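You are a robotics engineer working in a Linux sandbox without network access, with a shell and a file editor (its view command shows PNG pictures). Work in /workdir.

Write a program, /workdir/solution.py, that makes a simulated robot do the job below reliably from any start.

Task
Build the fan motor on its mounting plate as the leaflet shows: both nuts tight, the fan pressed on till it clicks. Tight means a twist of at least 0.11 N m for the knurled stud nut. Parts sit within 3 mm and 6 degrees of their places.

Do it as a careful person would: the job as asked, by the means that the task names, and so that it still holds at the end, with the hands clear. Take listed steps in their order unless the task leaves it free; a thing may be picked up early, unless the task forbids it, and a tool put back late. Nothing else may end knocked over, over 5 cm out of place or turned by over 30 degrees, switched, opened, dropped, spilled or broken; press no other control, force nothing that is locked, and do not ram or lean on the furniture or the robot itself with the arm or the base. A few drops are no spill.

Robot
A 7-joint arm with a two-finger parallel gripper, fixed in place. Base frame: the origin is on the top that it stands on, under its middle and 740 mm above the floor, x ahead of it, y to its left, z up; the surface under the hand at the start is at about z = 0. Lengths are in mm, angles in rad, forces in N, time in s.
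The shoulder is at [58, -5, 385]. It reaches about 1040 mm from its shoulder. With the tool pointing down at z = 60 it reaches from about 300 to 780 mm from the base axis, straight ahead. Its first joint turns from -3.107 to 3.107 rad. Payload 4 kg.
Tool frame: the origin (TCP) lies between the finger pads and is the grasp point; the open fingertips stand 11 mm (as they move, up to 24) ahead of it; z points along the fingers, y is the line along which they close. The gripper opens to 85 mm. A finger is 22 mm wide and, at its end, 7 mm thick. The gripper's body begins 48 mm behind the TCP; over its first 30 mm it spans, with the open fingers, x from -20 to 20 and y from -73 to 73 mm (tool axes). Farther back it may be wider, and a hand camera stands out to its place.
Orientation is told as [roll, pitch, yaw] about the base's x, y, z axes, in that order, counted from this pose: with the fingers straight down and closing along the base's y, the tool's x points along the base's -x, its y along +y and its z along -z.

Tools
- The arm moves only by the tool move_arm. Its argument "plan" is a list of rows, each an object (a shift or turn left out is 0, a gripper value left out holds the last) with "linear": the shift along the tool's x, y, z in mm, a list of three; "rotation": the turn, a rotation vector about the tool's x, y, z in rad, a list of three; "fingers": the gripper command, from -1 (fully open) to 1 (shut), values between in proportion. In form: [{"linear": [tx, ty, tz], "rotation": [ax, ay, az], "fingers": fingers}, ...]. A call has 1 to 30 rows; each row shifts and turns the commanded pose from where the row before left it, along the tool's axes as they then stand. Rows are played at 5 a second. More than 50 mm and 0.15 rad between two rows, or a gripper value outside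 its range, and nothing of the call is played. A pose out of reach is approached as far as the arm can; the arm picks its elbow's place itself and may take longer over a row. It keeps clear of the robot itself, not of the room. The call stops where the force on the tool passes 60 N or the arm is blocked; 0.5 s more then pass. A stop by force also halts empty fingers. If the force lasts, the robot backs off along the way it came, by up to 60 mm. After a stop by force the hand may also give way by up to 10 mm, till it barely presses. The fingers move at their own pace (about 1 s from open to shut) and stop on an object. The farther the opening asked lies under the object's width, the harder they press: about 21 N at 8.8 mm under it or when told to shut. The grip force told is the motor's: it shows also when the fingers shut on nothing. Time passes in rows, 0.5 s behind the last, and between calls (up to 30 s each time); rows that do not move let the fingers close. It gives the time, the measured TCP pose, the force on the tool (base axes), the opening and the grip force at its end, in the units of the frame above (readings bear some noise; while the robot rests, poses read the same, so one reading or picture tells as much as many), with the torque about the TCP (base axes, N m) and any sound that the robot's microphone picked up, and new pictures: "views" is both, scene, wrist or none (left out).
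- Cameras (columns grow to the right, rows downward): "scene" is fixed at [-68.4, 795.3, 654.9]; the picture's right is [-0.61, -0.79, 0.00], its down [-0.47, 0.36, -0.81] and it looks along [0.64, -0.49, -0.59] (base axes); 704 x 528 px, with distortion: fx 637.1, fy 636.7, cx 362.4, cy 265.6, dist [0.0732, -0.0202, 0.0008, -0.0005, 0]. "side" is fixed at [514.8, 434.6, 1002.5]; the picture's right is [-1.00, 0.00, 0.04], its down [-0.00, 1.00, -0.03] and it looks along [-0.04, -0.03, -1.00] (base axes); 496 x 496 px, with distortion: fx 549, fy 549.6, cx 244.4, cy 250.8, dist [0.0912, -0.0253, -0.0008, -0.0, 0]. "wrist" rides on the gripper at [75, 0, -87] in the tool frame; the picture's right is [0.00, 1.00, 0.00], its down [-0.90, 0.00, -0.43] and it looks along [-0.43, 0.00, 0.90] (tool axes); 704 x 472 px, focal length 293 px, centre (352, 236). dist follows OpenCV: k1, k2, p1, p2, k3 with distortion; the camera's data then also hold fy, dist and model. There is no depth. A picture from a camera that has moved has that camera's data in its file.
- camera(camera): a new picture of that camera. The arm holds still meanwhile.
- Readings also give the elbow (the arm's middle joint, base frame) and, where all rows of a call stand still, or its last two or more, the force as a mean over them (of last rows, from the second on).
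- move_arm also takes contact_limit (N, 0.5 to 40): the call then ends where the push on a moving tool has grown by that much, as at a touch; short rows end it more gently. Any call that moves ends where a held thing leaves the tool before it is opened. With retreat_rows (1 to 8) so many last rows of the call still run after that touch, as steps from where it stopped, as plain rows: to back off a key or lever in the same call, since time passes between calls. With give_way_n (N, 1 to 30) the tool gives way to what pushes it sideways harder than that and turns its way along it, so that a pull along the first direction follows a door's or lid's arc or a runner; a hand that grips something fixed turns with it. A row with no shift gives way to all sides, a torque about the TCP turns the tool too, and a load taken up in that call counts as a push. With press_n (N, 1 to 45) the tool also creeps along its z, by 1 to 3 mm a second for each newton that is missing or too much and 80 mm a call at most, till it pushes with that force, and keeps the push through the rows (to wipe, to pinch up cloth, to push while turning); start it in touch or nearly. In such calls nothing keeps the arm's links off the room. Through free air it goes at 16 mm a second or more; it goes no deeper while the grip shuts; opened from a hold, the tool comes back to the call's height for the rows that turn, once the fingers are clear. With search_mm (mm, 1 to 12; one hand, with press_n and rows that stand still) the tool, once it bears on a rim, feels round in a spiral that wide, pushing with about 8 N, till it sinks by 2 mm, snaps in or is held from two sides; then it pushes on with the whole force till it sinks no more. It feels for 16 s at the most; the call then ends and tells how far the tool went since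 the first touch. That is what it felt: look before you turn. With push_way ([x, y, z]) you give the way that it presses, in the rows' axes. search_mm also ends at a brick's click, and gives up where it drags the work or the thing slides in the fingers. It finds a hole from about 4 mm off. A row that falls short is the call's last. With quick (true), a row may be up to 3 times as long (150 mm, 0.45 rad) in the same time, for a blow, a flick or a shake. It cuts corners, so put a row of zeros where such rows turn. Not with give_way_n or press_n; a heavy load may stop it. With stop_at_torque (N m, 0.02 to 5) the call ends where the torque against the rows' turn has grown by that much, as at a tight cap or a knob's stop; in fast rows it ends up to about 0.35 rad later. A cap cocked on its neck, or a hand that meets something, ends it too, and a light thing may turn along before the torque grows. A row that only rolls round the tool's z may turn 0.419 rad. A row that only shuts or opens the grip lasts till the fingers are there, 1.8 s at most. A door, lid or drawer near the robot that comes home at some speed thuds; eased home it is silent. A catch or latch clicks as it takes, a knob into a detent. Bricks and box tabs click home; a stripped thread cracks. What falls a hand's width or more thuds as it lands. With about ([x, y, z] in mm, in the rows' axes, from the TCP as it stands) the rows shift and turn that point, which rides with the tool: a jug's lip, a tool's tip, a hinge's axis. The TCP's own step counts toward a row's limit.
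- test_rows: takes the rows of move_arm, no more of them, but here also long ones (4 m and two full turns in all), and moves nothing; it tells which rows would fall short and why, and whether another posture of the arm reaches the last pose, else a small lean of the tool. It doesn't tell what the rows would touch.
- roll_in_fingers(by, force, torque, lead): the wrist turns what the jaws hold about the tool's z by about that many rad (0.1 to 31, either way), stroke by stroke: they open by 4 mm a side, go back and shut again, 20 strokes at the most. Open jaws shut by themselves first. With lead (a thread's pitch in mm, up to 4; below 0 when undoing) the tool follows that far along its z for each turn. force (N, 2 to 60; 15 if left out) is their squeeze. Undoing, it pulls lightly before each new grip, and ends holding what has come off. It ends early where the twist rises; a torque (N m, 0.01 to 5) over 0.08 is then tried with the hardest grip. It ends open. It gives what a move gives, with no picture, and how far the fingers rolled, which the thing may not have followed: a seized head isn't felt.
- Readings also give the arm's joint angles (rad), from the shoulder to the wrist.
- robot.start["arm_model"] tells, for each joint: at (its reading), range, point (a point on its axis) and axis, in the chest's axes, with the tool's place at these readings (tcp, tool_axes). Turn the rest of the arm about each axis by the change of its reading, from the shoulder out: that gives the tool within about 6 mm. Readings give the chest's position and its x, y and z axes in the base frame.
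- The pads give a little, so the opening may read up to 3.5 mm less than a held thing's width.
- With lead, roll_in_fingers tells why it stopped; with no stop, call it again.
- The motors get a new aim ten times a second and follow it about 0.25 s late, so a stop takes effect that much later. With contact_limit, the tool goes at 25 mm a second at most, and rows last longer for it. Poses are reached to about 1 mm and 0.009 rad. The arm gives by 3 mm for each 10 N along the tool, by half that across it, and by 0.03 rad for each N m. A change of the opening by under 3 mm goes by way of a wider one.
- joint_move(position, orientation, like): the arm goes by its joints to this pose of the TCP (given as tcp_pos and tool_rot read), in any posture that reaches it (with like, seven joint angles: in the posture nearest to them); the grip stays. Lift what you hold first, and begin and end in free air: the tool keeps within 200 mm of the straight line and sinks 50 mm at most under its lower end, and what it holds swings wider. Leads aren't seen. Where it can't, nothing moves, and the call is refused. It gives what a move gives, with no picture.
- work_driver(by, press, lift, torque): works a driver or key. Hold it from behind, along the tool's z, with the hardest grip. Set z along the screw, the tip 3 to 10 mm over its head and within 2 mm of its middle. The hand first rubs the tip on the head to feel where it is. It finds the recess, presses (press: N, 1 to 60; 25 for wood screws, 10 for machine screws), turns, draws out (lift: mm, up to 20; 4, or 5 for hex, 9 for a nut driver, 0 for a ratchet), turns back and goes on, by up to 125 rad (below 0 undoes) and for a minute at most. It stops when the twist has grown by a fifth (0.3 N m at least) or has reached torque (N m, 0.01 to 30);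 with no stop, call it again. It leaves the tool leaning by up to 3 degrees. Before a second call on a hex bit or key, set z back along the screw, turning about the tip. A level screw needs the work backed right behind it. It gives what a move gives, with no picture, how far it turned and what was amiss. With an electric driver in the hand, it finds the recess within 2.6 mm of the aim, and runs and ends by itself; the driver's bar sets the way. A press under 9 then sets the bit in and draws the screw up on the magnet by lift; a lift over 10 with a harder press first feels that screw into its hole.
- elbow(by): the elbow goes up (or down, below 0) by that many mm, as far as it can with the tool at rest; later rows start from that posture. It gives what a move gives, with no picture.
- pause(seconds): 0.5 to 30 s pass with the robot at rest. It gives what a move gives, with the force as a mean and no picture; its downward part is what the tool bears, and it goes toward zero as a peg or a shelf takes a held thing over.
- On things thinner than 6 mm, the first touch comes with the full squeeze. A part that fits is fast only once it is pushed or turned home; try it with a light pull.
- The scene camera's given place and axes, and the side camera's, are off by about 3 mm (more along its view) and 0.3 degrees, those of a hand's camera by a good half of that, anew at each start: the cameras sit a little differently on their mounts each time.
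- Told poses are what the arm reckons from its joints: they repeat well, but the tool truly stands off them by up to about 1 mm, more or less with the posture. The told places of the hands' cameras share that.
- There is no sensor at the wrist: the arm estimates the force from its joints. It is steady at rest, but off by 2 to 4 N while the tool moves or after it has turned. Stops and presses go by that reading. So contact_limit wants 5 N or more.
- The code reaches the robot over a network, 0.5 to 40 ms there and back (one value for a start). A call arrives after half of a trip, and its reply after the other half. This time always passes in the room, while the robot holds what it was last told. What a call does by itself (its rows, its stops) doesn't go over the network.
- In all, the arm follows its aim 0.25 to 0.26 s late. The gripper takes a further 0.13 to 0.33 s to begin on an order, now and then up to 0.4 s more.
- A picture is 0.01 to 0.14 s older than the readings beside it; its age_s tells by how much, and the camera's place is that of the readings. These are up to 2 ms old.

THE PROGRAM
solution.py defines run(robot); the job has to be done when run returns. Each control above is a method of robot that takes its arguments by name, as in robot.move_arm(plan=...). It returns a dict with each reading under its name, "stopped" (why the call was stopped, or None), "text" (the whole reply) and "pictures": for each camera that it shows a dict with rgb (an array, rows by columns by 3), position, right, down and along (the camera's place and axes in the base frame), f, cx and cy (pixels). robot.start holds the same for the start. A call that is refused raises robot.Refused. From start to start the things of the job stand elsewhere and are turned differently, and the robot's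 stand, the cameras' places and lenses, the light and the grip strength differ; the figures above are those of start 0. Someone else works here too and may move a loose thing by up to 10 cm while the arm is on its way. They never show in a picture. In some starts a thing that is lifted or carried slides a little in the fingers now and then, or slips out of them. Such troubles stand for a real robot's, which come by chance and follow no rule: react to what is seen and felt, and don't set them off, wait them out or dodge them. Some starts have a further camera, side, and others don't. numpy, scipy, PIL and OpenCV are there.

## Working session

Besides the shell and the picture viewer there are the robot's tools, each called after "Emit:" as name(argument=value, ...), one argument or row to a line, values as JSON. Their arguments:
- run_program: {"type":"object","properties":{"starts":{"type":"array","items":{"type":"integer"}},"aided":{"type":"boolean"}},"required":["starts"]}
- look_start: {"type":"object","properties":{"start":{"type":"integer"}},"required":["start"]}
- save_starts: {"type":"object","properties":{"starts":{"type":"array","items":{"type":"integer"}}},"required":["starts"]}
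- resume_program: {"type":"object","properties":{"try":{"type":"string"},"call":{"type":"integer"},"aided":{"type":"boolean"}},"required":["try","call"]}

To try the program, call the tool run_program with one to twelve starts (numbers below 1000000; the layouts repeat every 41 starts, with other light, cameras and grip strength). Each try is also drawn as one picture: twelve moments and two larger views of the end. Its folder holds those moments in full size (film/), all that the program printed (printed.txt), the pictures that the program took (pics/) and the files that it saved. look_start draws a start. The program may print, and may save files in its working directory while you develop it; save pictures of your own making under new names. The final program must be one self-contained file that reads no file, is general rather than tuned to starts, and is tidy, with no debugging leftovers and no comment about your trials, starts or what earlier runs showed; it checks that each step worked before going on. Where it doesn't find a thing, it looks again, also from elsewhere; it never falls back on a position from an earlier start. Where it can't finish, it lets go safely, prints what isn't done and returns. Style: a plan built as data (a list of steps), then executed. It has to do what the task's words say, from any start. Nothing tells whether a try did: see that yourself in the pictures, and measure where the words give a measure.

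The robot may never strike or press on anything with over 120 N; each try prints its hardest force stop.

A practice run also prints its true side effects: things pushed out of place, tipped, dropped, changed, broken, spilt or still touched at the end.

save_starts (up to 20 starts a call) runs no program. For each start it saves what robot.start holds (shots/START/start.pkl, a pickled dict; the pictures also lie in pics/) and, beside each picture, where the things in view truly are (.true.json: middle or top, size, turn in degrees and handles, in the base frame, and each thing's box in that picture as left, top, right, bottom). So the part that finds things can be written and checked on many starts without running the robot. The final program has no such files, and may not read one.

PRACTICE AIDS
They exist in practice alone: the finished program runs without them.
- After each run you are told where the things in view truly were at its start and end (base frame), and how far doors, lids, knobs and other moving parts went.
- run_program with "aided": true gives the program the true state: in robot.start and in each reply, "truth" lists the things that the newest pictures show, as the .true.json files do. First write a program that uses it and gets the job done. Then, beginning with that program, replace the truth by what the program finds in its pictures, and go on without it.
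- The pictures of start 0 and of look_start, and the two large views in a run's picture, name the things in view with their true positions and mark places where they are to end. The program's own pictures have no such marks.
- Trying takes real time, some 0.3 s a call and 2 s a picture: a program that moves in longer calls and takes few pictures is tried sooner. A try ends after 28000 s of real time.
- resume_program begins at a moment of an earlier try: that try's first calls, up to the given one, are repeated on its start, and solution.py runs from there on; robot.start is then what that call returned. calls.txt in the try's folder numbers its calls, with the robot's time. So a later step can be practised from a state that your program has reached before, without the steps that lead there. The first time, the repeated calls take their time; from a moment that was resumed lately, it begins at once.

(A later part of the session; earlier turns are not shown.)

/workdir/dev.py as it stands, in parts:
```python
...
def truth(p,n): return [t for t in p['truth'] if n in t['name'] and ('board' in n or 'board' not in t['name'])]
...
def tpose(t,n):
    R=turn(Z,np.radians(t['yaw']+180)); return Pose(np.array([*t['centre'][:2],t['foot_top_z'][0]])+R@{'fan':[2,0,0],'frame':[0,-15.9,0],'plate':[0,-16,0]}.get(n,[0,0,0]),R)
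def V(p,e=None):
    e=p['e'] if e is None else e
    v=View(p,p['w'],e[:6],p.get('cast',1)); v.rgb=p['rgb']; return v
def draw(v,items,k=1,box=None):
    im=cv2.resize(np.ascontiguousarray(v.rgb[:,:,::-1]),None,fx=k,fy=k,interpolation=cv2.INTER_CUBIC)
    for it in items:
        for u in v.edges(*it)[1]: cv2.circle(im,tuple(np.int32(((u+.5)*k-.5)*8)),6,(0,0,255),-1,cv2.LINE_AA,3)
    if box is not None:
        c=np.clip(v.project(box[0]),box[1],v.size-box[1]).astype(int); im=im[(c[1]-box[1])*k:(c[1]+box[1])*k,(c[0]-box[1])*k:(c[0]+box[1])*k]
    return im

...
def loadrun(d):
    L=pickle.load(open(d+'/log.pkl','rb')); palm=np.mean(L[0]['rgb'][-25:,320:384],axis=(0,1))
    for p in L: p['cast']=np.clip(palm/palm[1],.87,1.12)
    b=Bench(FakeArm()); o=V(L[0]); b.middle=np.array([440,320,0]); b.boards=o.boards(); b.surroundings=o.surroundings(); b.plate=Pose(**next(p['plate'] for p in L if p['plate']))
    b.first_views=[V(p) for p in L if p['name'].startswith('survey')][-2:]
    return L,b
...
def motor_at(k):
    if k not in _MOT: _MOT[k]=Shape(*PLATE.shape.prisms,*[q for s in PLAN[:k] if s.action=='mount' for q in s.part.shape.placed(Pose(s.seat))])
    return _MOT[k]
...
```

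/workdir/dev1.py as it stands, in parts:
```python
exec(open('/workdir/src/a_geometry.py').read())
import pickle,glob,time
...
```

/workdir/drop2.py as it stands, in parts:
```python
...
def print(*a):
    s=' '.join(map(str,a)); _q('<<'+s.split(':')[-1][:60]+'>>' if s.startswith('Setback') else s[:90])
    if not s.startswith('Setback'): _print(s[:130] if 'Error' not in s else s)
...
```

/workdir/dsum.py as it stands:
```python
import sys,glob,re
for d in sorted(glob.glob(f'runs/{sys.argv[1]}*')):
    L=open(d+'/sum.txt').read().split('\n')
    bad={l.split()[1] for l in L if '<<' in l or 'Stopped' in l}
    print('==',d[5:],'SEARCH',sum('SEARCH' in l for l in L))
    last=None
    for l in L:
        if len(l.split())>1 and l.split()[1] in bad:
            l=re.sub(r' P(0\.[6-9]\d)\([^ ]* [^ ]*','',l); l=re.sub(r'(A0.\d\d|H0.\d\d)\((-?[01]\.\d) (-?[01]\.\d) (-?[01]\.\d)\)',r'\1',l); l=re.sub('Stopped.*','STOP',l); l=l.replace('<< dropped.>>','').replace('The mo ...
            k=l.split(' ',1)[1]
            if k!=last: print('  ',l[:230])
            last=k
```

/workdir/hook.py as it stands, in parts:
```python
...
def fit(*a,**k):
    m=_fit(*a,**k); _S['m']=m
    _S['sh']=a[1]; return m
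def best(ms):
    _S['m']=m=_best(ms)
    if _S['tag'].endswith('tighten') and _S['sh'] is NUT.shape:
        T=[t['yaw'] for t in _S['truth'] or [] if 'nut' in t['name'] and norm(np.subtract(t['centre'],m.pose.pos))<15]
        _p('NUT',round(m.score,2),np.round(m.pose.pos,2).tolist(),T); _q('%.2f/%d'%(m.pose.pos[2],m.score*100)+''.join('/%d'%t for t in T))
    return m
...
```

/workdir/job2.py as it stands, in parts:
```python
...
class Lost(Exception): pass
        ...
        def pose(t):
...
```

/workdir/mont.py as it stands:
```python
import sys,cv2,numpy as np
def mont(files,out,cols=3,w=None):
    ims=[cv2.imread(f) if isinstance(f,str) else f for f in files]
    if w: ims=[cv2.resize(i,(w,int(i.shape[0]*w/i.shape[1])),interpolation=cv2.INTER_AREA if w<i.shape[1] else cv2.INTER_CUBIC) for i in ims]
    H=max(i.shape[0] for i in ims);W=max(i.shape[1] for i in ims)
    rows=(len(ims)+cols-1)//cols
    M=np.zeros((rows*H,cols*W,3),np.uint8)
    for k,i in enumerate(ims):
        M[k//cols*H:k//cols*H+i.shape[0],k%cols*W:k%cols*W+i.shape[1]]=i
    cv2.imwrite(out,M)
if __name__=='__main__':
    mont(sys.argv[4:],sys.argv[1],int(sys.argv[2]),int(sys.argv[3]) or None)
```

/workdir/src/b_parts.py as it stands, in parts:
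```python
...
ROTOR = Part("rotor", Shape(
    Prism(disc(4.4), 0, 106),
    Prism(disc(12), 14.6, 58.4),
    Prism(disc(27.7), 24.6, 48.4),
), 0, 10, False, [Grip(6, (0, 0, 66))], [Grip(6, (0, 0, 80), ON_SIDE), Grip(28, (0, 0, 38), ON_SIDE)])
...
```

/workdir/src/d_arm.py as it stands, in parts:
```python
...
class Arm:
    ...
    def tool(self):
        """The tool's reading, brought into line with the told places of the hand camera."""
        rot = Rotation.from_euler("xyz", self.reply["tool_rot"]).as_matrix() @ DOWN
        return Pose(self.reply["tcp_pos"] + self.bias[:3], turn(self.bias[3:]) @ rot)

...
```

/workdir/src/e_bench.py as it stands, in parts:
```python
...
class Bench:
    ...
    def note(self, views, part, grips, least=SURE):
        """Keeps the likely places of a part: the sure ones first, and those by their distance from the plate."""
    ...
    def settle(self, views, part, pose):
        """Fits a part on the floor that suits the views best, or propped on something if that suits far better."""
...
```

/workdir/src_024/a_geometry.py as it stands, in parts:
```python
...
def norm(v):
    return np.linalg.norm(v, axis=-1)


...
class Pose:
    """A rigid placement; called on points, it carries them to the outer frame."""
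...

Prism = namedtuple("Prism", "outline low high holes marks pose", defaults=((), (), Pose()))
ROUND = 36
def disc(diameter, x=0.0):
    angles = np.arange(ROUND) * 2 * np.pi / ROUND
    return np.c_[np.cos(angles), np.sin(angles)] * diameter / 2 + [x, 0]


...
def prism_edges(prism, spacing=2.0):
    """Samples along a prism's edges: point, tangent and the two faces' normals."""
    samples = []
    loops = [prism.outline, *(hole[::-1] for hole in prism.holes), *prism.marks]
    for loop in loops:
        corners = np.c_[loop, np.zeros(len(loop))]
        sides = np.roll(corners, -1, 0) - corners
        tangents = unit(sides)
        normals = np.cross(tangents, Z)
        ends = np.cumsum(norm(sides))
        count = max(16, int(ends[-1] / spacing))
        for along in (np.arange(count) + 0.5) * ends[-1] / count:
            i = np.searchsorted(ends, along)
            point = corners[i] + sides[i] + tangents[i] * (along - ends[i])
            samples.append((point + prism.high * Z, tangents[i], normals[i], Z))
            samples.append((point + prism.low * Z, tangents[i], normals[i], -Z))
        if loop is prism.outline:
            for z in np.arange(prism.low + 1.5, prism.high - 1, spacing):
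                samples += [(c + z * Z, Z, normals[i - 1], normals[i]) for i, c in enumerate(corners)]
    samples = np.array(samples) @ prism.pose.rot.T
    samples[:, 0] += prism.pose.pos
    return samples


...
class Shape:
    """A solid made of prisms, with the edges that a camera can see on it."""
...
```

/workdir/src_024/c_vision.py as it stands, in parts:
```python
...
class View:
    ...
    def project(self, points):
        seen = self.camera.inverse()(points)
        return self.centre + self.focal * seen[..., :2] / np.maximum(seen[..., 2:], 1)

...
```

```bash
cd /workdir
grep -h rotor runs/026_start67/sum.txt; grep -h 0bracket runs/026_start69/sum.txt; awk '/===== 5rotor/,/===== 6spacer/' runs/026_start67/trace.txt | cut -c1-330 | sed 's/e \[[^]]*\]//; s/el [0-9]* \[[^]]*\]//' | head -60; grep -h rotor runs/026_*/sum.txt
```

```text
245 5rotor A0.73(0.3 0.6 -0.0) H0.29(-0.2 0.5 6.7)s0.0 P0.79(0.0 1.0 SEARCH
300 5rotor H0.54(0.1 0.7 2.4)s9.9 P0.81(0.3 1.0 F0  P0.78(0.2 1.0 S0.89 0.1
35 0bracket A0.85(-0.9 0.3 0.0)
72 0bracket A0.84(-0.6 -0.1 0.0) H0.72(-0.9 0.3 0.5)s-0.7 P0.89(-0.4 0.0 F1 
===== 5rotor_mount
153 247.3 10  [196.4, 383.7, 165.2] [0.003, 0.002, -0.002]  F [0.7, -0.6, 0.5] [0.12, 0.19, 0.01] w 84.8 0.1  
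154 pic 5rotor_mount#22
155 249.3 3  [195.9, 463.0, 166.9] [0.003, 0.002, -0.002]  F [-1.3, 0.1, -0.3] [0.01, -0.15, 0.03] w 84.8 0.0  
156 pic 5rotor_mount#23
158 252.5 4  [177.1, 382.9, 165.0] [0.003, -0.002, -0.004]  F [0.5, 0.8, 0.8] [-0.08, 0.11, 0.08] w 15.7 0.0  
159 253.8 4  [176.7, 382.3, 150.2] [0.003, -0.002, -0.004]  F [-1.5, -0.3, -0.5] [-0.01, -0.17, 0.08] w 15.7 0.1  
160 pic 5rotor_mount#24
162 256.5 4  [176.8, 382.4, 150.4] [0.003, -0.002, -0.004]  F [-1.7, -0.9, -0.4] [0.04, -0.17, 0.06] w 15.7 0.0  
163 259.3 11 {'contact_limit': 10} [177.0, 382.9, 96.7] [0.003, -0.002, -0.004]  F [2.4, 1.8, 1.2] [-0.2, 0.35, 0.03] w 15.7 0.0  
164 260.4 1  [177.0, 382.9, 96.7] [0.003, -0.002, -0.004]  F [2.1, 1.8, 1.5] [-0.23, 0.29, 0.03] w 5.9 21.3  
165 262.6 5  [176.8, 383.0, 120.1] [0.003, -0.002, -0.004]  F [0.3, 1.1, -0.7] [-0.16, -0.07, -0.07] w 5.9 21.5  
166 264.0 4  [177.0, 382.7, 226.4] [0.003, -0.002, -0.004]  F [2.5, 2.2, -1.3] [-0.16, 0.3, 0.01] w 5.9 21.0  
168 267.4 10  [440.5, 303.7, 225.6] [0.003, 0.0, -0.005]  F [2.1, 1.3, -2.9] [-0.2, 0.33, 0.06] w 5.9 20.6  
169 268.5 3  [439.7, 304.5, 204.5] [0.003, -0.002, -0.004]  F [2.1, 1.7, -0.3] [-0.08, 0.23, 0.04] w 5.9 20.7  
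170 pic 5rotor_mount#25
171 269.9 3  [439.8, 304.2, 199.1] [0.003, 0.0, -0.004]  F [1.7, 2.5, -0.2] [-0.3, 0.23, -0.03] w 5.9 20.6  
172 271.0 3  [439.8, 304.3, 195.9] [0.003, 0.0, -0.004]  F [1.0, 1.1, -0.2] [-0.09, 0.15, 0.09] w 5.9 20.2  
173 274.9 17 {'contact_limit': 10} [439.8, 304.5, 132.1] [0.002, -0.002, -0.004]  F [1.4, -1.4, -2.5] [0.19, 0.1, 0.03] w 5.9 21.1  
174 276.8 7  [439.7, 304.3, 125.6] [0.003, -0.002, -0.004]  F [0.5, -0.4, -3.6] [0.09, 0.0, 0.04] w 5.9 20.9  
175 277.5 1 {'contact_limit': 10} [440.1, 304.4, 123.5] [0.003, -0.002, -0.004]  F [1.4, 0.5, -0.8] [-0.1, 0.16, -0.03] w 5.9 20.9  
176 279.4 7  [440.5, 304.5, 120.7] [0.0, -0.002, -0.003]  F [-0.1, -1.1, 6.9] [-0.19, 0.19, -0.04] w 5.9 20.6  
177 280.2 1  [439.6, 304.2, 121.3] [0.002, -0.004, -0.003]  F [0.8, -1.1, -1.3] [0.05, 0.07, -0.05] w 5.9 21.1  
178 297.3 3 {'press_n': 8, 'search_mm': 3, 'push_way': [0.001278333509980153, -7.563417820360411e-09, 0.9999991829313841]} [439.5, 305.5, 119.0] [-0.009, 0.0, 0.005]  F [0.7, -5.1, 11.2] [-0.05, 0.1, -0.09] w 5.9 21.0  ['the tool went since the first touch: [-1.0, 0.9, -2.0]']
179 298.6 4  [438.2, 307.1, 223.2] [-0.002, 0.0, -0.003]  F [1.2, 2.4, -1.6] [-0.34, 0.11, -0.14] w 5.9 21.9  
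180 299.7 3 {'contact_limit': 20} [439.7, 305.2, 226.2] [-0.009, -0.007, 0.005]  F [-0.2, -2.4, -0.9] [0.3, 0.03, 0.04] w 5.9 20.9  
===== 5rotor_mount
182 301.7 3  [439.5, 303.8, 225.8] [-0.002, 0.0, -0.012]  F [-0.7, -4.1, 1.3] [0.46, -0.03, 0.04] w 5.9 20.7  
183 302.8 3  [439.7, 304.1, 204.8] [-0.002, -0.002, -0.012]  F [-0.2, -1.6, -1.6] [0.23, 0.13, 0.15] w 5.9 20.4  
184 pic 5rotor_mount#26
185 304.3 3  [440.3, 304.5, 209.6] [-0.001, 0.0, -0.007]  F [-2.1, -1.2, -1.9] [0.07, -0.22, 0.09] w 5.9 21.5  
186 305.4 3  [439.7, 304.1, 206.4] [-0.002, -0.002, -0.004]  F [-2.4, -2.6, 1.0] [0.36, -0.26, 0.12] w 5.9 21.1  
187 309.3 17 {'contact_limit': 10} [439.8, 303.9, 141.5] [-0.002, 0.0, -0.004]  F [0.8, 0.8, -3.3] [-0.16, 0.07, 0.04] w 5.9 21.0  
188 311.2 7  [440.0, 304.5, 134.4] [-0.002, 0.0, -0.004]  F [-1.1, 1.5, -2.5] [-0.42, -0.21, 0.01] w 5.9 21.3  
189 312.0 1 {'contact_limit': 10} [440.0, 304.6, 133.9] [-0.002, 0.0, -0.004]  F [-0.1, -0.2, -1.5] [0.02, 0.0, 0.02] w 5.9 20.8  
190 313.9 7  [440.0, 304.3, 126.7] [0.0, -0.002, -0.004]  F [1.7, -1.8, -2.6] [0.14, 0.49, 0.0] w 5.9 20.8  
191 314.8 2 {'contact_limit': 10} [440.3, 304.6, 120.6] [0.0, -0.004, -0.004]  F [-1.1, -1.5, -1.2] [0.13, -0.14, -0.03] w 5.9 21.2  
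192 317.2 9 {'contact_limit': 10} [441.0, 304.4, 118.8] [0.002, -0.003, -0.004]  F [1.5, 0.3, 0.3] [-0.17, 0.27, 0.02] w 5.9 21.2  ["stopped in row 9: the force on the tool changed by as much as was asked; the commanded pose now lies on the row's line, as far along as the tool got"]
193 319.2 7 {'contact_limit': 10} [440.5, 304.2, 118.7] [0.0, -0.003, -0.004]  F [-0.6, -0.3, 0.2] [-0.09, -0.02, -0.02] w 5.9 20.9  ["stopped in row 7: the force on the tool changed by as much as was asked; the commanded pose now lies on the row's line, as far along as the tool got"
194 319.9 1  [440.5, 304.3, 118.7] [0.0, -0.003, -0.004]  F [-0.9, -0.4, -0.2] [-0.09, -0.04, -0.02] w 5.9 21.0  
195 321.4 1  [440.6, 304.3, 118.8] [0.0, -0.003, -0.004]  F [-1.1, 0.4, 0.0] [-0.02, -0.11, 0.0] w 10.8 0.1  
196 322.5 3  [440.5, 304.4, 139.3] [0.0, -0.003, -0.004]  F [0.1, -0.8, 0.0] [0.15, -0.01, -0.07] w 10.8 0.0  
197 323.6 3  [440.9, 304.7, 165.5] [0.002, -0.005, -0.004]  F [-1.5, 0.3, 2.0] [0.05, -0.2, -0.06] w 10.8 0.0  
198 324.9 4  [439.1, 304.0, 165.1] [-0.005, 0.002, -0.003]  F [0.5, 1.4, -0.4] [-0.18, 0.05, -0.03] w 80.5 0.0  
199 pic 5rotor_mount#27
===== 6spacer_mount
244 5rotor A0.86(0.4 -0.0 -0.0) H0.77(0.5 0.4 0.5)s-0.6 P0.91(-0.1 -0.6 F1 
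248 5rotor A0.85(0.8 1.2 -0.0) H0.84(0.9 1.1 0.3)s-0.8 P0.93(1.1 0.8 F1 
243 5rotor A0.85(-0.2 -1.6 -0.0) H0.83(-0.5 -1.8 1.6)s-1.4 P0.91(-0.8 -1.1 F1 
246 5rotor A0.88(0.3 1.5 -0.0) H0.52(0.2 1.3 -1.1)s2.4 P0.91(0.1 0.5 F1 
242 5rotor A0.82(-0.8 0.1 -0.0) H0.68(0.4 0.0 0.3)s-0.2 P0.83(-0.0 0.6 F1 
237 5rotor A0.82(0.4 -0.7 -0.0) H0.71(-0.3 -0.9 0.8)s-0.6 P0.93(0.2 -1.0 F1 
240 5rotor A0.85(0.6 0.8 -0.0) H0.73(0.6 1.1 0.7)s-0.8 P0.90(-0.1 0.4 F1 
243 5rotor A0.89(0.6 -0.8 -0.0) H0.64(0.3 -0.9 0.3)s-0.8 P0.93(0.5 -1.6 F1 
245 5rotor A0.73(0.3 0.6 -0.0) H0.29(-0.2 0.5 6.7)s0.0 P0.79(0.0 1.0 SEARCH
300 5rotor H0.54(0.1 0.7 2.4)s9.9 P0.81(0.3 1.0 F0  P0.78(0.2 1.0 S0.89 0.1
241 5rotor A0.82(0.3 0.1 -0.0) H0.63(0.4 0.2 0.6)s-0.5 P0.92(0.6 0.3 F1 
261 5rotor A0.88(-0.8 -0.1 -0.0) H0.71(-1.1 0.1 0.8)s11.6 P0.92(-0.3 -0.1 F1 
248 5rotor A0.89(-0.5 0.5 0.0) H0.71(-0.7 0.2 0.6)s-0.7 P0.89(-0.3 -0.5 F1 
```

```bash
cd /workdir && python3 dsum.py 025 | grep -E "==|rotor|coil"
```

```text
== 025_start47 SEARCH 1
   240 4coil A0.65 DROP[470 329 182] 
   258 4coil S0.32 0.7 A0.38X A0.69T89 shortinf DOWN shortinf shortinf << it had to be put down for a better grip.>>
   323 4coil A0.43(1.1 -0.1 3.0) << the fingers did not close on it as they should.>>
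   354 4coil A0.59T89 shortinf DOWN << it had to be put down for a better grip.>>
   415 4coil A0.71 H0.65s-0.9 SEARCH F1 
   466 5rotor A0.70 DROP[239 344 225] 
   489 5rotor A0.52T89 shortinf DOWN << it had to be put down for a better grip.>>
   586 5rotor A0.48T89 shortinf DOWN << it had to be put down for a better grip.>>
   655 5rotor A0.44T89 shortinf DOWN << it had to be put down for a better grip.>>
   804 5rotor A0.05X A0.25X A0.19X STOP
== 025_start48 SEARCH 0
== 025_start49 SEARCH 1
   226 4coil A0.71 DROP[473 336 180] 
   244 4coil S0.29 0.7 A0.69T89 short22.8 DOWN << it had to be put down for a better grip.>>
   293 4coil A0.76 H0.64s-0.8 SEARCH F1 
== 025_start50 SEARCH 0
   282 5rotor A0.80 DROP[415 308 226] 
   306 5rotor S0.32 0.5 A0.44(-1.2 -0.3 3.5)T89 << it slipped out of the fingers.>>
   343 5rotor A0.46(-2.1 0.1 5.5)T89 << it slipped out of the fingers.>>
   399 5rotor A0.24X A0.26X A0.21X A0.28X A0.27X STOP
== 025_start51 SEARCH 0
   304 5rotor A0.77 DROP[392 312 224] 
   329 5rotor S0.27 0.1 A0.54(0.5 -1.2 2.8)T82 shortinf DOWN << it had to be put down for a better grip.>>
   383 5rotor A0.30X A0.46T89 shortinf DOWN << it had to be put down for a better grip.>>
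   488 5rotor A0.47T89 shortinf DOWN << it had to be put down for a better grip.>>
   553 5rotor A0.42T89 shortinf DOWN << it had to be put down for a better grip.>>
   644 5rotor A0.22X A0.35X A0.29X STOP
== 025_start52 SEARCH 1
   205 4coil A0.72 DROP[649 311 165] 
   221 4coil A0.66 << it slipped out of the fingers.>>
   244 4coil S0.29 0.7 A0.62T89 shortinf DOWN short10.7 short12.5 short75.7 << it had to be put down for a better grip.>>
   299 4coil A0.66T89 short23.7 DOWN << it had to be put down for a better grip.>>
   380 4coil A0.72 H0.70s-0.6 SEARCH F0  S0.34 0.3 << it does not sit on its place.>>
   446 4coil S0.34 0.5 A0.29X A0.25X A0.21X A0.24X A0.30X A0.41X A0.10X A0.17X A0.31X A0.22X A0.29X STOP
== 025_start53 SEARCH 0
   250 4coil A0.65 DROP[440 347 181] 
   268 4coil S0.29 -0.2 A0.64 H0.74s-0.4 F1 
== 025_start54 SEARCH 0
   258 4coil A0.74 DROP[526 335 182] 
   276 4coil S0.28 0.3 A0.68 H0.74s-0.4 F1 
   316 5rotor A0.69 DROP[286 343 225] 
   341 5rotor A0.27X A0.05X A0.32X A0.19X STOP
== 025_start55 SEARCH 1
   272 5rotor A0.89 DROP[326 348 226] 
   297 5rotor A0.43T89 H0.54(-7.5 0.3 -0.4)s0.3 SEARCH F0  S0.31 0.0 << it does not sit on its place.>>
   391 5rotor S0.26 0.3 A0.27X A0.29X A0.34X A0.22X A0.27X A0.03X STOP
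== 025_start56 SEARCH 0
   252 4coil A0.57 DROP[516 317 181] 
   269 4coil A0.64T89 short23.3 DOWN << it had to be put down for a better grip.>>
   316 4coil A0.70 H0.67s-0.5 F1 
== 025_start57 SEARCH 0
   259 5rotor A0.89 DROP[353 321 224] 
   282 5rotor A0.41X A0.42X A0.40X A0.15X A0.29X A0.24X STOP
== 025_start58 SEARCH 1
```

```bash
cd /workdir && cat > t30.py <<'E'
from dev import *
ims=[]
for s in (47,50,51,55,57):
    L,b=loadrun(f'runs/025_start{s}')
    out=[]
    for i,p in enumerate(L):
        if p['name'].startswith('5rotor'):
            t=truth(p,'rotor')
            if t and t[0]['centre'][2]<50:
                v=V(p); u=v.project(np.array(t[0]['centre'],float))
                out.append((i,int(p['tcp'][2]),np.round(t[0]['centre']).astype(int).tolist(),u.astype(int).tolist()))
    print(s,out[:9]); print(truth(L[out[0][0]],'rotor'))
E
python3 t30.py
```

```text
47 [(52, 200, [275, 463, 15], [478, 188]), (53, 200, [275, 463, 15], [512, 185]), (54, 200, [275, 463, 15], [594, -86]), (55, 200, [275, 463, 15], [805, -895]), (56, 200, [275, 463, 15], [410, 248]), (57, 164, [275, 463, 15], [353, 168]), (58, 165, [275, 463, 15], [255, 169]), (59, 68, [275, 463, 15], [353, 235]), (61, 200, [441, 458, 15], [412, 293])]
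[{'name': 'rotor', 'centre': [275.0, 463.0, 15.0], 'size': [30.0, 30.0, 106.0], 'yaw': 144.0, 'tilt': 90, 'foot_top_z': [-6.0, 36.0]}]
50 [(29, 164, [379, 321, 18], [375, 116]), (30, 200, [379, 321, 18], [333, 282]), (31, 164, [379, 321, 18], [351, 172]), (32, 164, [379, 321, 18], [252, 172]), (33, 68, [379, 321, 18], [351, 301]), (34, 199, [380, 322, 18], [356, 192]), (35, 199, [380, 322, 18], [373, 88]), (36, 199, [380, 322, 18], [376, 292]), (37, 164, [380, 322, 18], [349, 173])]
[{'name': 'rotor', 'centre': [379.0, 321.0, 18.0], 'size': [30.0, 30.0, 106.0], 'yaw': 125.0, 'tilt': 82, 'foot_top_z': [-7.0, 43.0]}]
51 [(30, 164, [377, 332, 18], [393, 114]), (31, 199, [377, 332, 18], [340, 294]), (32, 164, [377, 332, 18], [351, 173]), (33, 165, [377, 332, 18], [251, 174]), (34, 67, [377, 332, 18], [354, 296]), (36, 200, [437, 458, 15], [475, 243]), (37, 199, [437, 458, 15], [521, 160]), (38, 164, [437, 458, 15], [351, 172]), (39, 166, [437, 458, 15], [253, 169])]
[{'name': 'rotor', 'centre': [377.0, 332.0, 18.0], 'size': [30.0, 30.0, 106.0], 'yaw': -129.0, 'tilt': 82, 'foot_top_z': [-7.0, 42.0]}]
55 [(29, 199, [242, 365, 23], [334, 165]), (30, 199, [242, 365, 23], [377, 189]), (31, 164, [242, 365, 23], [349, 174]), (32, 164, [242, 365, 23], [248, 174]), (33, 69, [242, 365, 23], [350, 264])]
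[{'name': 'rotor', 'centre': [242.0, 365.0, 23.0], 'size': [30.0, 30.0, 106.0], 'yaw': -130.0, 'tilt': 90, 'foot_top_z': [5.0, 42.0]}]
57 [(26, 200, [351, 346, 20], [345, 284]), (27, 165, [351, 346, 20], [349, 164]), (28, 165, [351, 346, 20], [247, 165]), (29, 200, [351, 346, 20], [359, 284]), (30, 164, [351, 346, 20], [348, 165]), (31, 165, [351, 346, 20], [247, 165]), (32, 199, [351, 346, 20], [403, 49]), (33, 165, [351, 346, 20], [349, 172]), (34, 165, [351, 346, 20], [249, 173])]
[{'name': 'rotor', 'centre': [351.0, 346.0, 20.0], 'size': [30.0, 30.0, 106.0], 'yaw': -81.0, 'tilt': 96, 'foot_top_z': [-6.0, 46.0]}]
```

```bash
cd /workdir && cat > t31.py <<'E'
from dev import *
ims=[]
for s,i in ((47,57),(47,59),(50,31),(50,33),(51,32),(51,38),(55,31),(55,33),(57,27)):
    L,b=loadrun(f'runs/025_start{s}'); p=L[i]; t=truth(p,'rotor')[0]; v=V(p)
    r=80 if p['tcp'][2]>100 else 120
    ims.append(cv2.resize(draw(v,[],3,(np.array(t['centre'],float),r)),(480,480)))
cv2.imwrite('v/a.png',np.vstack([np.hstack(ims[i:i+3]) for i in (0,3,6)]))
E
python3 t31.py
```

```text
(no output)
```

View /workdir/v/a.png

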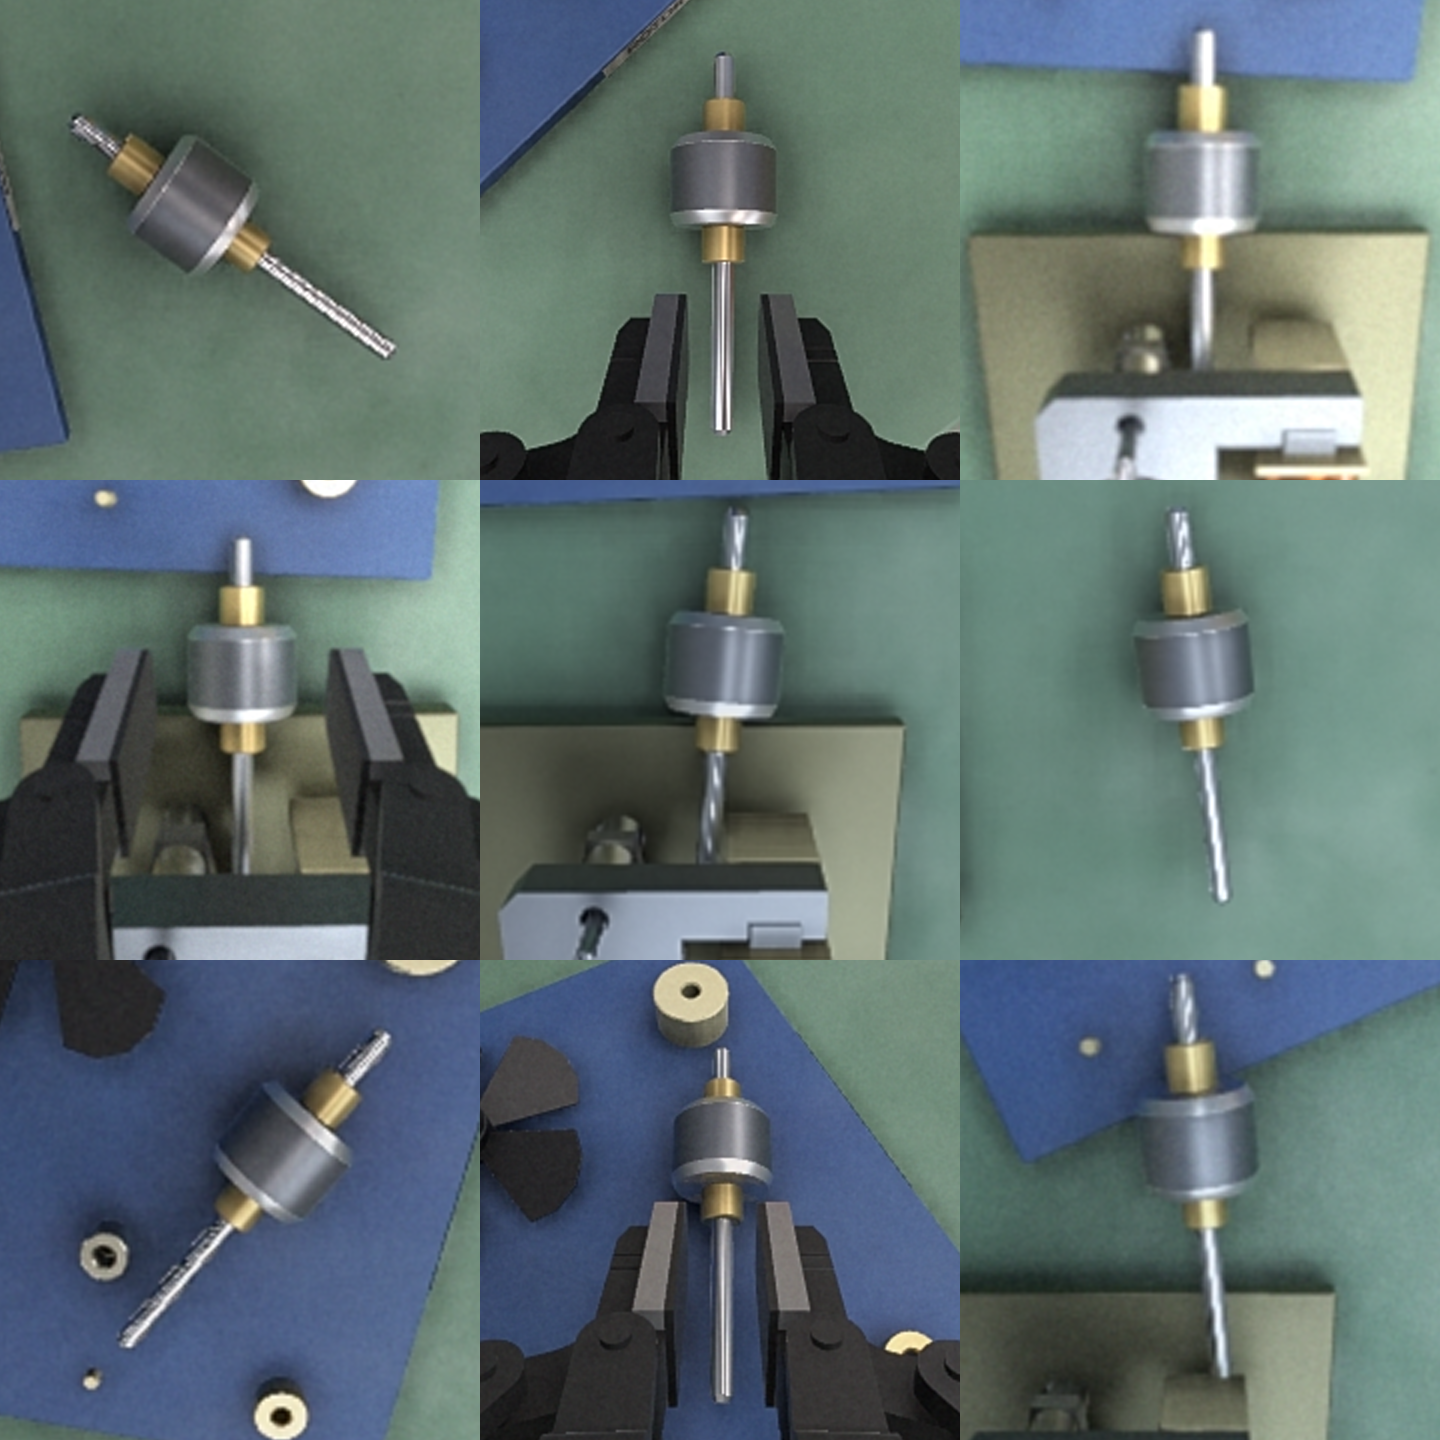

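```bash
cd /workdir && cat > t32.py <<'E'
from dev import *
from multiprocessing import Pool
M={'old':ROTOR.shape,
 'a':Shape(Prism(disc(4.4),0,106),Prism(disc(6),1,104.5),Prism(disc(12),14.6,58.4),Prism(disc(27.7),24.6,48.4),Prism(disc(30),27.8,45.8)),
 'b':Shape(Prism(disc(5.7),0.5,105.3),Prism(disc(12),14.3,59),Prism(disc(27.7),24.6,48.6),Prism(disc(30),27.8,45.8)),
 'c':Shape(Prism(disc(5.7),0.5,105.3),Prism(disc(12),14.3,59),Prism(disc(29.6),25.5,47.5)),
 'd':Shape(Prism(disc(5.7),0.5,105.3),Prism(disc(12),14,59),Prism(disc(26),25,49),Prism(disc(30),28,46)),
}
def lying(a):
    s,idx=a; L,b=loadrun(f'runs/025_start{s}'); b.motor=motor_at(5); out=[]
    for k,sh in M.items():
        part=ROTOR._replace(shape=sh); p=L[idx[0]]; vs=[V(L[i]) for i in idx]
        b.sighted=[]; b.note(vs[:1],part,part.fallen[:1],.2); t=truth(p,'rotor')[0]
        ms=[m for _,m in b.sighted]; m=min(ms,key=lambda m:norm(m.pose(sh.middle)-t['centre']))
        m2=b.settle(vs[::-1],part,m.pose)
        out.append('%s %.2f/%.2f T%d %s oth %.2f'%(k,m.score,m2.score,np.degrees(m2.pose.tilt),(m2.pose(sh.middle)-t['centre']).round(0),max([x.score for x in ms if x is not m],default=0)))
    return s,t['tilt'],out
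def upright(s):
    L,b=loadrun(f'runs/026_start{s}'); b.motor=motor_at(5); out=[]; P=[p for p in L if p['name'].startswith('5rotor')]
    t=truth(P[0],'rotor')[0]; tp=tpose(t,'rotor'); h=next(p for p in P if p['w']<8); th=tpose(truth(h,'rotor')[0],'rotor')
    for k,sh in M.items():
        part=ROTOR._replace(shape=sh); b.sighted=[]; b.note(b.first_views,part,part.upright,.3)
        m=b.settle([V(P[1]),V(P[0])],part,tp); v=V(h)
        mh=best(fit([v],sh,th+sl*Z,[.15,1,5,0,0,0],heading=v.tool.yaw,reach=4) for sl in np.arange(-10,8,2.5))
        out.append('%s %s %.2f %s H%.2f %.1f'%(k,np.array([x.score for _,x in b.sighted]),m.score,(m.pose.pos-tp.pos).round(1),mh.score,mh.pose.pos[2]-th.pos[2]))
    return s,out
if __name__=='__main__':
    P=Pool(2)
    for r in P.map(lying,[(47,(57,58)),(50,(31,32)),(51,(32,33)),(51,(38,39)),(55,(31,32)),(57,(27,28))]): print(*r)
    for r in P.map(upright,[59,61,62,63,66,67]): print(*r)
E
time python3 t32.py
```

```text
47 90 ['old 0.65/0.54 T89 [-0. -1. -1.] oth 0.32', 'a 0.55/0.49 T89 [-1. -0.  1.] oth 0.00', 'b 0.52/0.54 T89 [-1. -0.  1.] oth 0.26', 'c 0.40/0.39 T89 [ 0.  1. -0.] oth 0.35', 'd 0.58/0.57 T89 [-1. -1.  1.] oth 0.37']
50 82 ['old 0.21/0.19 T89 [148. -24.  -4.] oth 0.00', 'a 0.25/0.25 T89 [ -39. -158.   -2.] oth 0.00', 'b 0.43/0.34 T100 [  47. -166.   -3.] oth 0.00', 'c 0.23/0.21 T89 [144. -15.  -3.] oth 0.21', 'd 0.23/0.21 T89 [130. -15.   8.] oth 0.21']
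51 82 ['old 0.24/0.25 T89 [ -57. -183.   -4.] oth 0.00', 'a 0.26/0.25 T89 [ -51. -184.   -2.] oth 0.00', 'b 0.20/0.20 T89 [  16. -182.   -2.] oth 0.00', 'c 0.35/0.24 T89 [ -56. -182.   -3.] oth 0.00', 'd 0.24/0.22 T89 [ -53. -184.   -2.] oth 0.00']
51 90 ['old 0.51/0.45 T89 [ 0. -1. -1.] oth 0.00', 'a 0.51/0.50 T89 [-0. -0.  1.] oth 0.00', 'b 0.58/0.55 T89 [-0. -0.  1.] oth 0.00', 'c 0.42/0.39 T89 [-1. -1. -0.] oth 0.00', 'd 0.56/0.56 T89 [-0. -0.  0.] oth 0.00']
55 90 ['old 0.52/0.47 T89 [-0.  0.  1.] oth 0.00', 'a 0.59/0.54 T89 [-1. -0.  1.] oth 0.33', 'b 0.64/0.57 T89 [-1. -0.  1.] oth 0.00', 'c 0.55/0.47 T89 [-1.  1. -0.] oth 0.00', 'd 0.66/0.59 T89 [-1. -0.  1.] oth 0.00']
57 96 ['old 0.55/0.51 T97 [-2.  1.  3.] oth 0.22', 'a 0.41/0.36 T89 [-0.  2.  4.] oth 0.32', 'b 0.46/0.39 T89 [-1.  2.  6.] oth 0.21', 'c 0.53/0.41 T89 [-1.  2. -5.] oth 0.30', 'd 0.48/0.43 T89 [-0.  0.  4.] oth 0.26']
59 ['old [0.87 0.44 0.32] 0.86 [ 0.4 -0.   0. ] H0.64 1.1', 'a [0.58 0.35] 0.71 [ 0.2 -0.   0. ] H0.58 1.1', 'b [0.55 0.36] 0.72 [ 0. -0.  0.] H0.54 0.9', 'c [0.71 0.34] 0.65 [-0.7 -0.1  0. ] H0.70 -2.2', 'd [0.42 0.32] 0.54 [-0.3 -0.1  0. ] H0.64 0.2']
61 ['old [0.84 0.4  0.37 0.32] 0.85 [-0.3 -1.6  0. ] H0.75 1.0', 'a [0.59 0.3 ] 0.69 [-0.4 -1.6  0. ] H0.30 4.3', 'b [0.52 0.36 0.31 0.31] 0.69 [-0.6 -1.5 -0. ] H0.45 5.7', 'c [0.76 0.39 0.33 0.32] 0.50 [  2.9  -1.7 -10. ] H0.39 -2.2', 'd [0.43 0.38 0.31] 0.49 [-0.9 -1.5 -0. ] H0.46 5.7']
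62 ['old [0.9  0.48 0.35 0.32 0.31] 0.89 [0.2 1.5 0. ] H0.55 -3.8', 'a [0.6  0.33 0.31] 0.69 [0.1 1.5 0. ] H0.53 0.1', 'b [0.54 0.31 0.31] 0.69 [-0.1  1.5 -0. ] H0.52 1.3', 'c [0.76 0.43 0.35 0.32 0.31] 0.54 [-0.6  1.5 -0. ] H0.55 -1.3', 'd [0.44 0.33] 0.53 [-0.4  1.5 -0. ] H0.60 0.2']
63 ['old [0.85 0.4  0.35 0.33] 0.81 [-0.8  0.1 -0. ] H0.63 0.7', 'a [0.62 0.34] 0.64 [-0.9  0.1  0. ] H0.55 0.7', 'b [0.55 0.34] 0.63 [-1.1  0.1  0. ] H0.45 0.4', 'c [0.79 0.41 0.38 0.31] 0.51 [  2.4   0.2 -10. ] H0.66 -2.5', 'd [0.44 0.34 0.34 0.32] 0.47 [-1.5  0.   0. ] H0.62 -0.4']
66 ['old [0.89 0.46 0.41 0.39 0.34] 0.89 [ 0.6 -0.8  0. ] H0.54 0.5', 'a [0.61 0.36 0.32] 0.71 [ 0.4 -0.8  0. ] H0.54 0.4', 'b [0.58 0.36 0.34] 0.70 [ 0.3 -0.8  0. ] H0.45 0.5', 'c [0.75 0.38 0.35] 0.51 [-0.1 -0.6  0. ] H0.53 5.2', 'd [0.42 0.32 0.3 ] 0.51 [-0.  -0.8  0. ] H0.58 -0.2']
67 ['old [0.84 0.41 0.38 0.37] 0.67 [0.2 0.3 0. ] H0.76 0.4', 'a [0.61 0.34] 0.61 [ 0.1  0.4 -0. ] H0.59 0.4', 'b [0.53 0.37 0.32] 0.66 [-0.1  0.4 -0. ] H0.60 0.3', 'c [0.8  0.39 0.38 0.34] 0.58 [-0.5  0.5  0. ] H0.52 -3.0', 'd [0.45 0.4 ] 0.55 [-0.3  0.5 -0. ] H0.53 -1.1']
real	3m1.084s
user	5m44.830s
sys	0m0.744s
```

```bash
cd /workdir && python3 - <<'E'
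import re
p='src/a_geometry.py'; s=open(p).read()
s=s.replace('''Prism = namedtuple("Prism", "outline low high holes marks pose", defaults=((), (), Pose()))''','''# marks: lines drawn on its ends; rims: whether its ends have sharp edges
Prism = namedtuple("Prism", "outline low high holes marks rims pose", defaults=((), (), True, Pose()))''')
s=s.replace("count = max(16, int(ends[-1] / spacing))\n        for along in (np.arange(count) + 0.5) * ends[-1] / count:","count = max(16, int(ends[-1] / spacing))\n        for along in (np.arange(count * prism.rims) + 0.5) * ends[-1] / count:")
open(p,'w').write(s)
p='t32.py'; s=open(p).read()
a=s.index(" 'a':"); b=s.index("}\ndef lying")
s=s[:a]+""" 'e':Shape(*ROTOR.shape.prisms,Prism(disc(6),1,104,rims=False),Prism(disc(30),27,46,rims=False)),
 'f':Shape(Prism(disc(4.4),0,1),Prism(disc(4.4),104,106),Prism(disc(12),14.6,24.6),Prism(disc(12),48.4,58.4),Prism(disc(27.7),24.6,27),Prism(disc(27.7),46,48.4),Prism(disc(5.6),1,14.6,rims=False),Prism(disc(5.6),58.4,104,rims=False),Prism(disc(30),27,46,rims=False)),
"""+s[b:]
s=s.replace("(50,(31,32)),(51,(32,33))","(50,(30,31,32)),(51,(31,32,33))").replace("b.settle(vs[::-1]","b.settle(vs[::-1][:2]").replace("[59,61,62,63,66,67]","[59,61,62,67]")
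s=s.replace("        out.append('%s %.2f/%.2f T","        cv2.imwrite(f'v/r{s}_{idx[0]}{k}.png',draw(vs[-2],[(sh,m2.pose)],4,(np.array(t['centre'],float),70)))\n        out.append('%s %.2f/%.2f T")
open(p,'w').write(s)
E
time python3 t32.py; python3 mont.py v/a.png 3 480 v/r47_57{old,e,f}.png v/r51_38{old,e,f}.png
```

```text
47 90 ['old 0.65/0.54 T89 [-0. -1. -1.] oth 0.32', 'e 0.51/0.48 T89 [-1. -0.  1.] oth 0.29', 'f 0.50/0.51 T89 [-1. -0.  1.] oth 0.00']
50 82 ['old 0.62/0.44 T89 [-2. -0.  8.] oth 0.40', 'e 0.55/0.28 T89 [-6.  4.  6.] oth 0.42', 'f 0.28/0.22 T89 [-101. -137.    8.] oth 0.00']
51 82 ['old 0.56/0.55 T84 [ 0. -0.  1.] oth 0.21', 'e 0.58/0.44 T89 [-0. -0. -2.] oth 0.37', 'f 0.64/0.55 T83 [ 0. -1.  1.] oth 0.31']
51 90 ['old 0.51/0.45 T89 [ 0. -1. -1.] oth 0.00', 'e 0.49/0.45 T89 [-0. -0.  1.] oth 0.00', 'f 0.51/0.50 T89 [-0. -0.  1.] oth 0.00']
55 90 ['old 0.52/0.47 T89 [-0.  0.  1.] oth 0.00', 'e 0.58/0.52 T89 [-1.  0.  1.] oth 0.26', 'f 0.60/0.52 T89 [-1. -0.  1.] oth 0.35']
57 96 ['old 0.55/0.51 T97 [-2.  1.  3.] oth 0.22', 'e 0.45/0.37 T89 [-1. -0.  4.] oth 0.32', 'f 0.44/0.39 T89 [-1.  0.  6.] oth 0.28']
59 ['old [0.87 0.44 0.32] 0.86 [ 0.4 -0.   0. ] H0.64 1.1', 'e [0.87 0.41 0.32] 0.86 [ 0.4 -0.   0. ] H0.64 1.1', 'f [0.87 0.39] 0.83 [ 0.4 -0.   0. ] H0.58 1.1']
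61 ['old [0.84 0.4  0.37 0.32] 0.85 [-0.3 -1.6  0. ] H0.75 1.0', 'e [0.84 0.41 0.37 0.33] 0.86 [-0.2 -1.6  0. ] H0.77 1.0', 'f [0.83 0.39] 0.83 [-0.3 -1.6  0. ] H0.73 1.0']
62 ['old [0.9  0.48 0.35 0.32 0.31] 0.89 [0.2 1.5 0. ] H0.55 -3.8', 'e [0.91 0.46 0.32 0.31 0.3 ] 0.89 [0.2 1.5 0. ] H0.55 -3.8', 'f [0.9  0.4  0.39 0.34] 0.87 [0.2 1.5 0. ] H0.53 -3.8']
67 ['old [0.84 0.41 0.38 0.37] 0.67 [0.2 0.3 0. ] H0.76 0.4', 'e [0.85 0.4  0.39 0.38] 0.67 [0.2 0.3 0. ] H0.77 0.4', 'f [0.84 0.38 0.36] 0.66 [0.2 0.4 0. ] H0.74 0.4']
real	1m22.053s
user	2m33.835s
sys	0m0.619s
```

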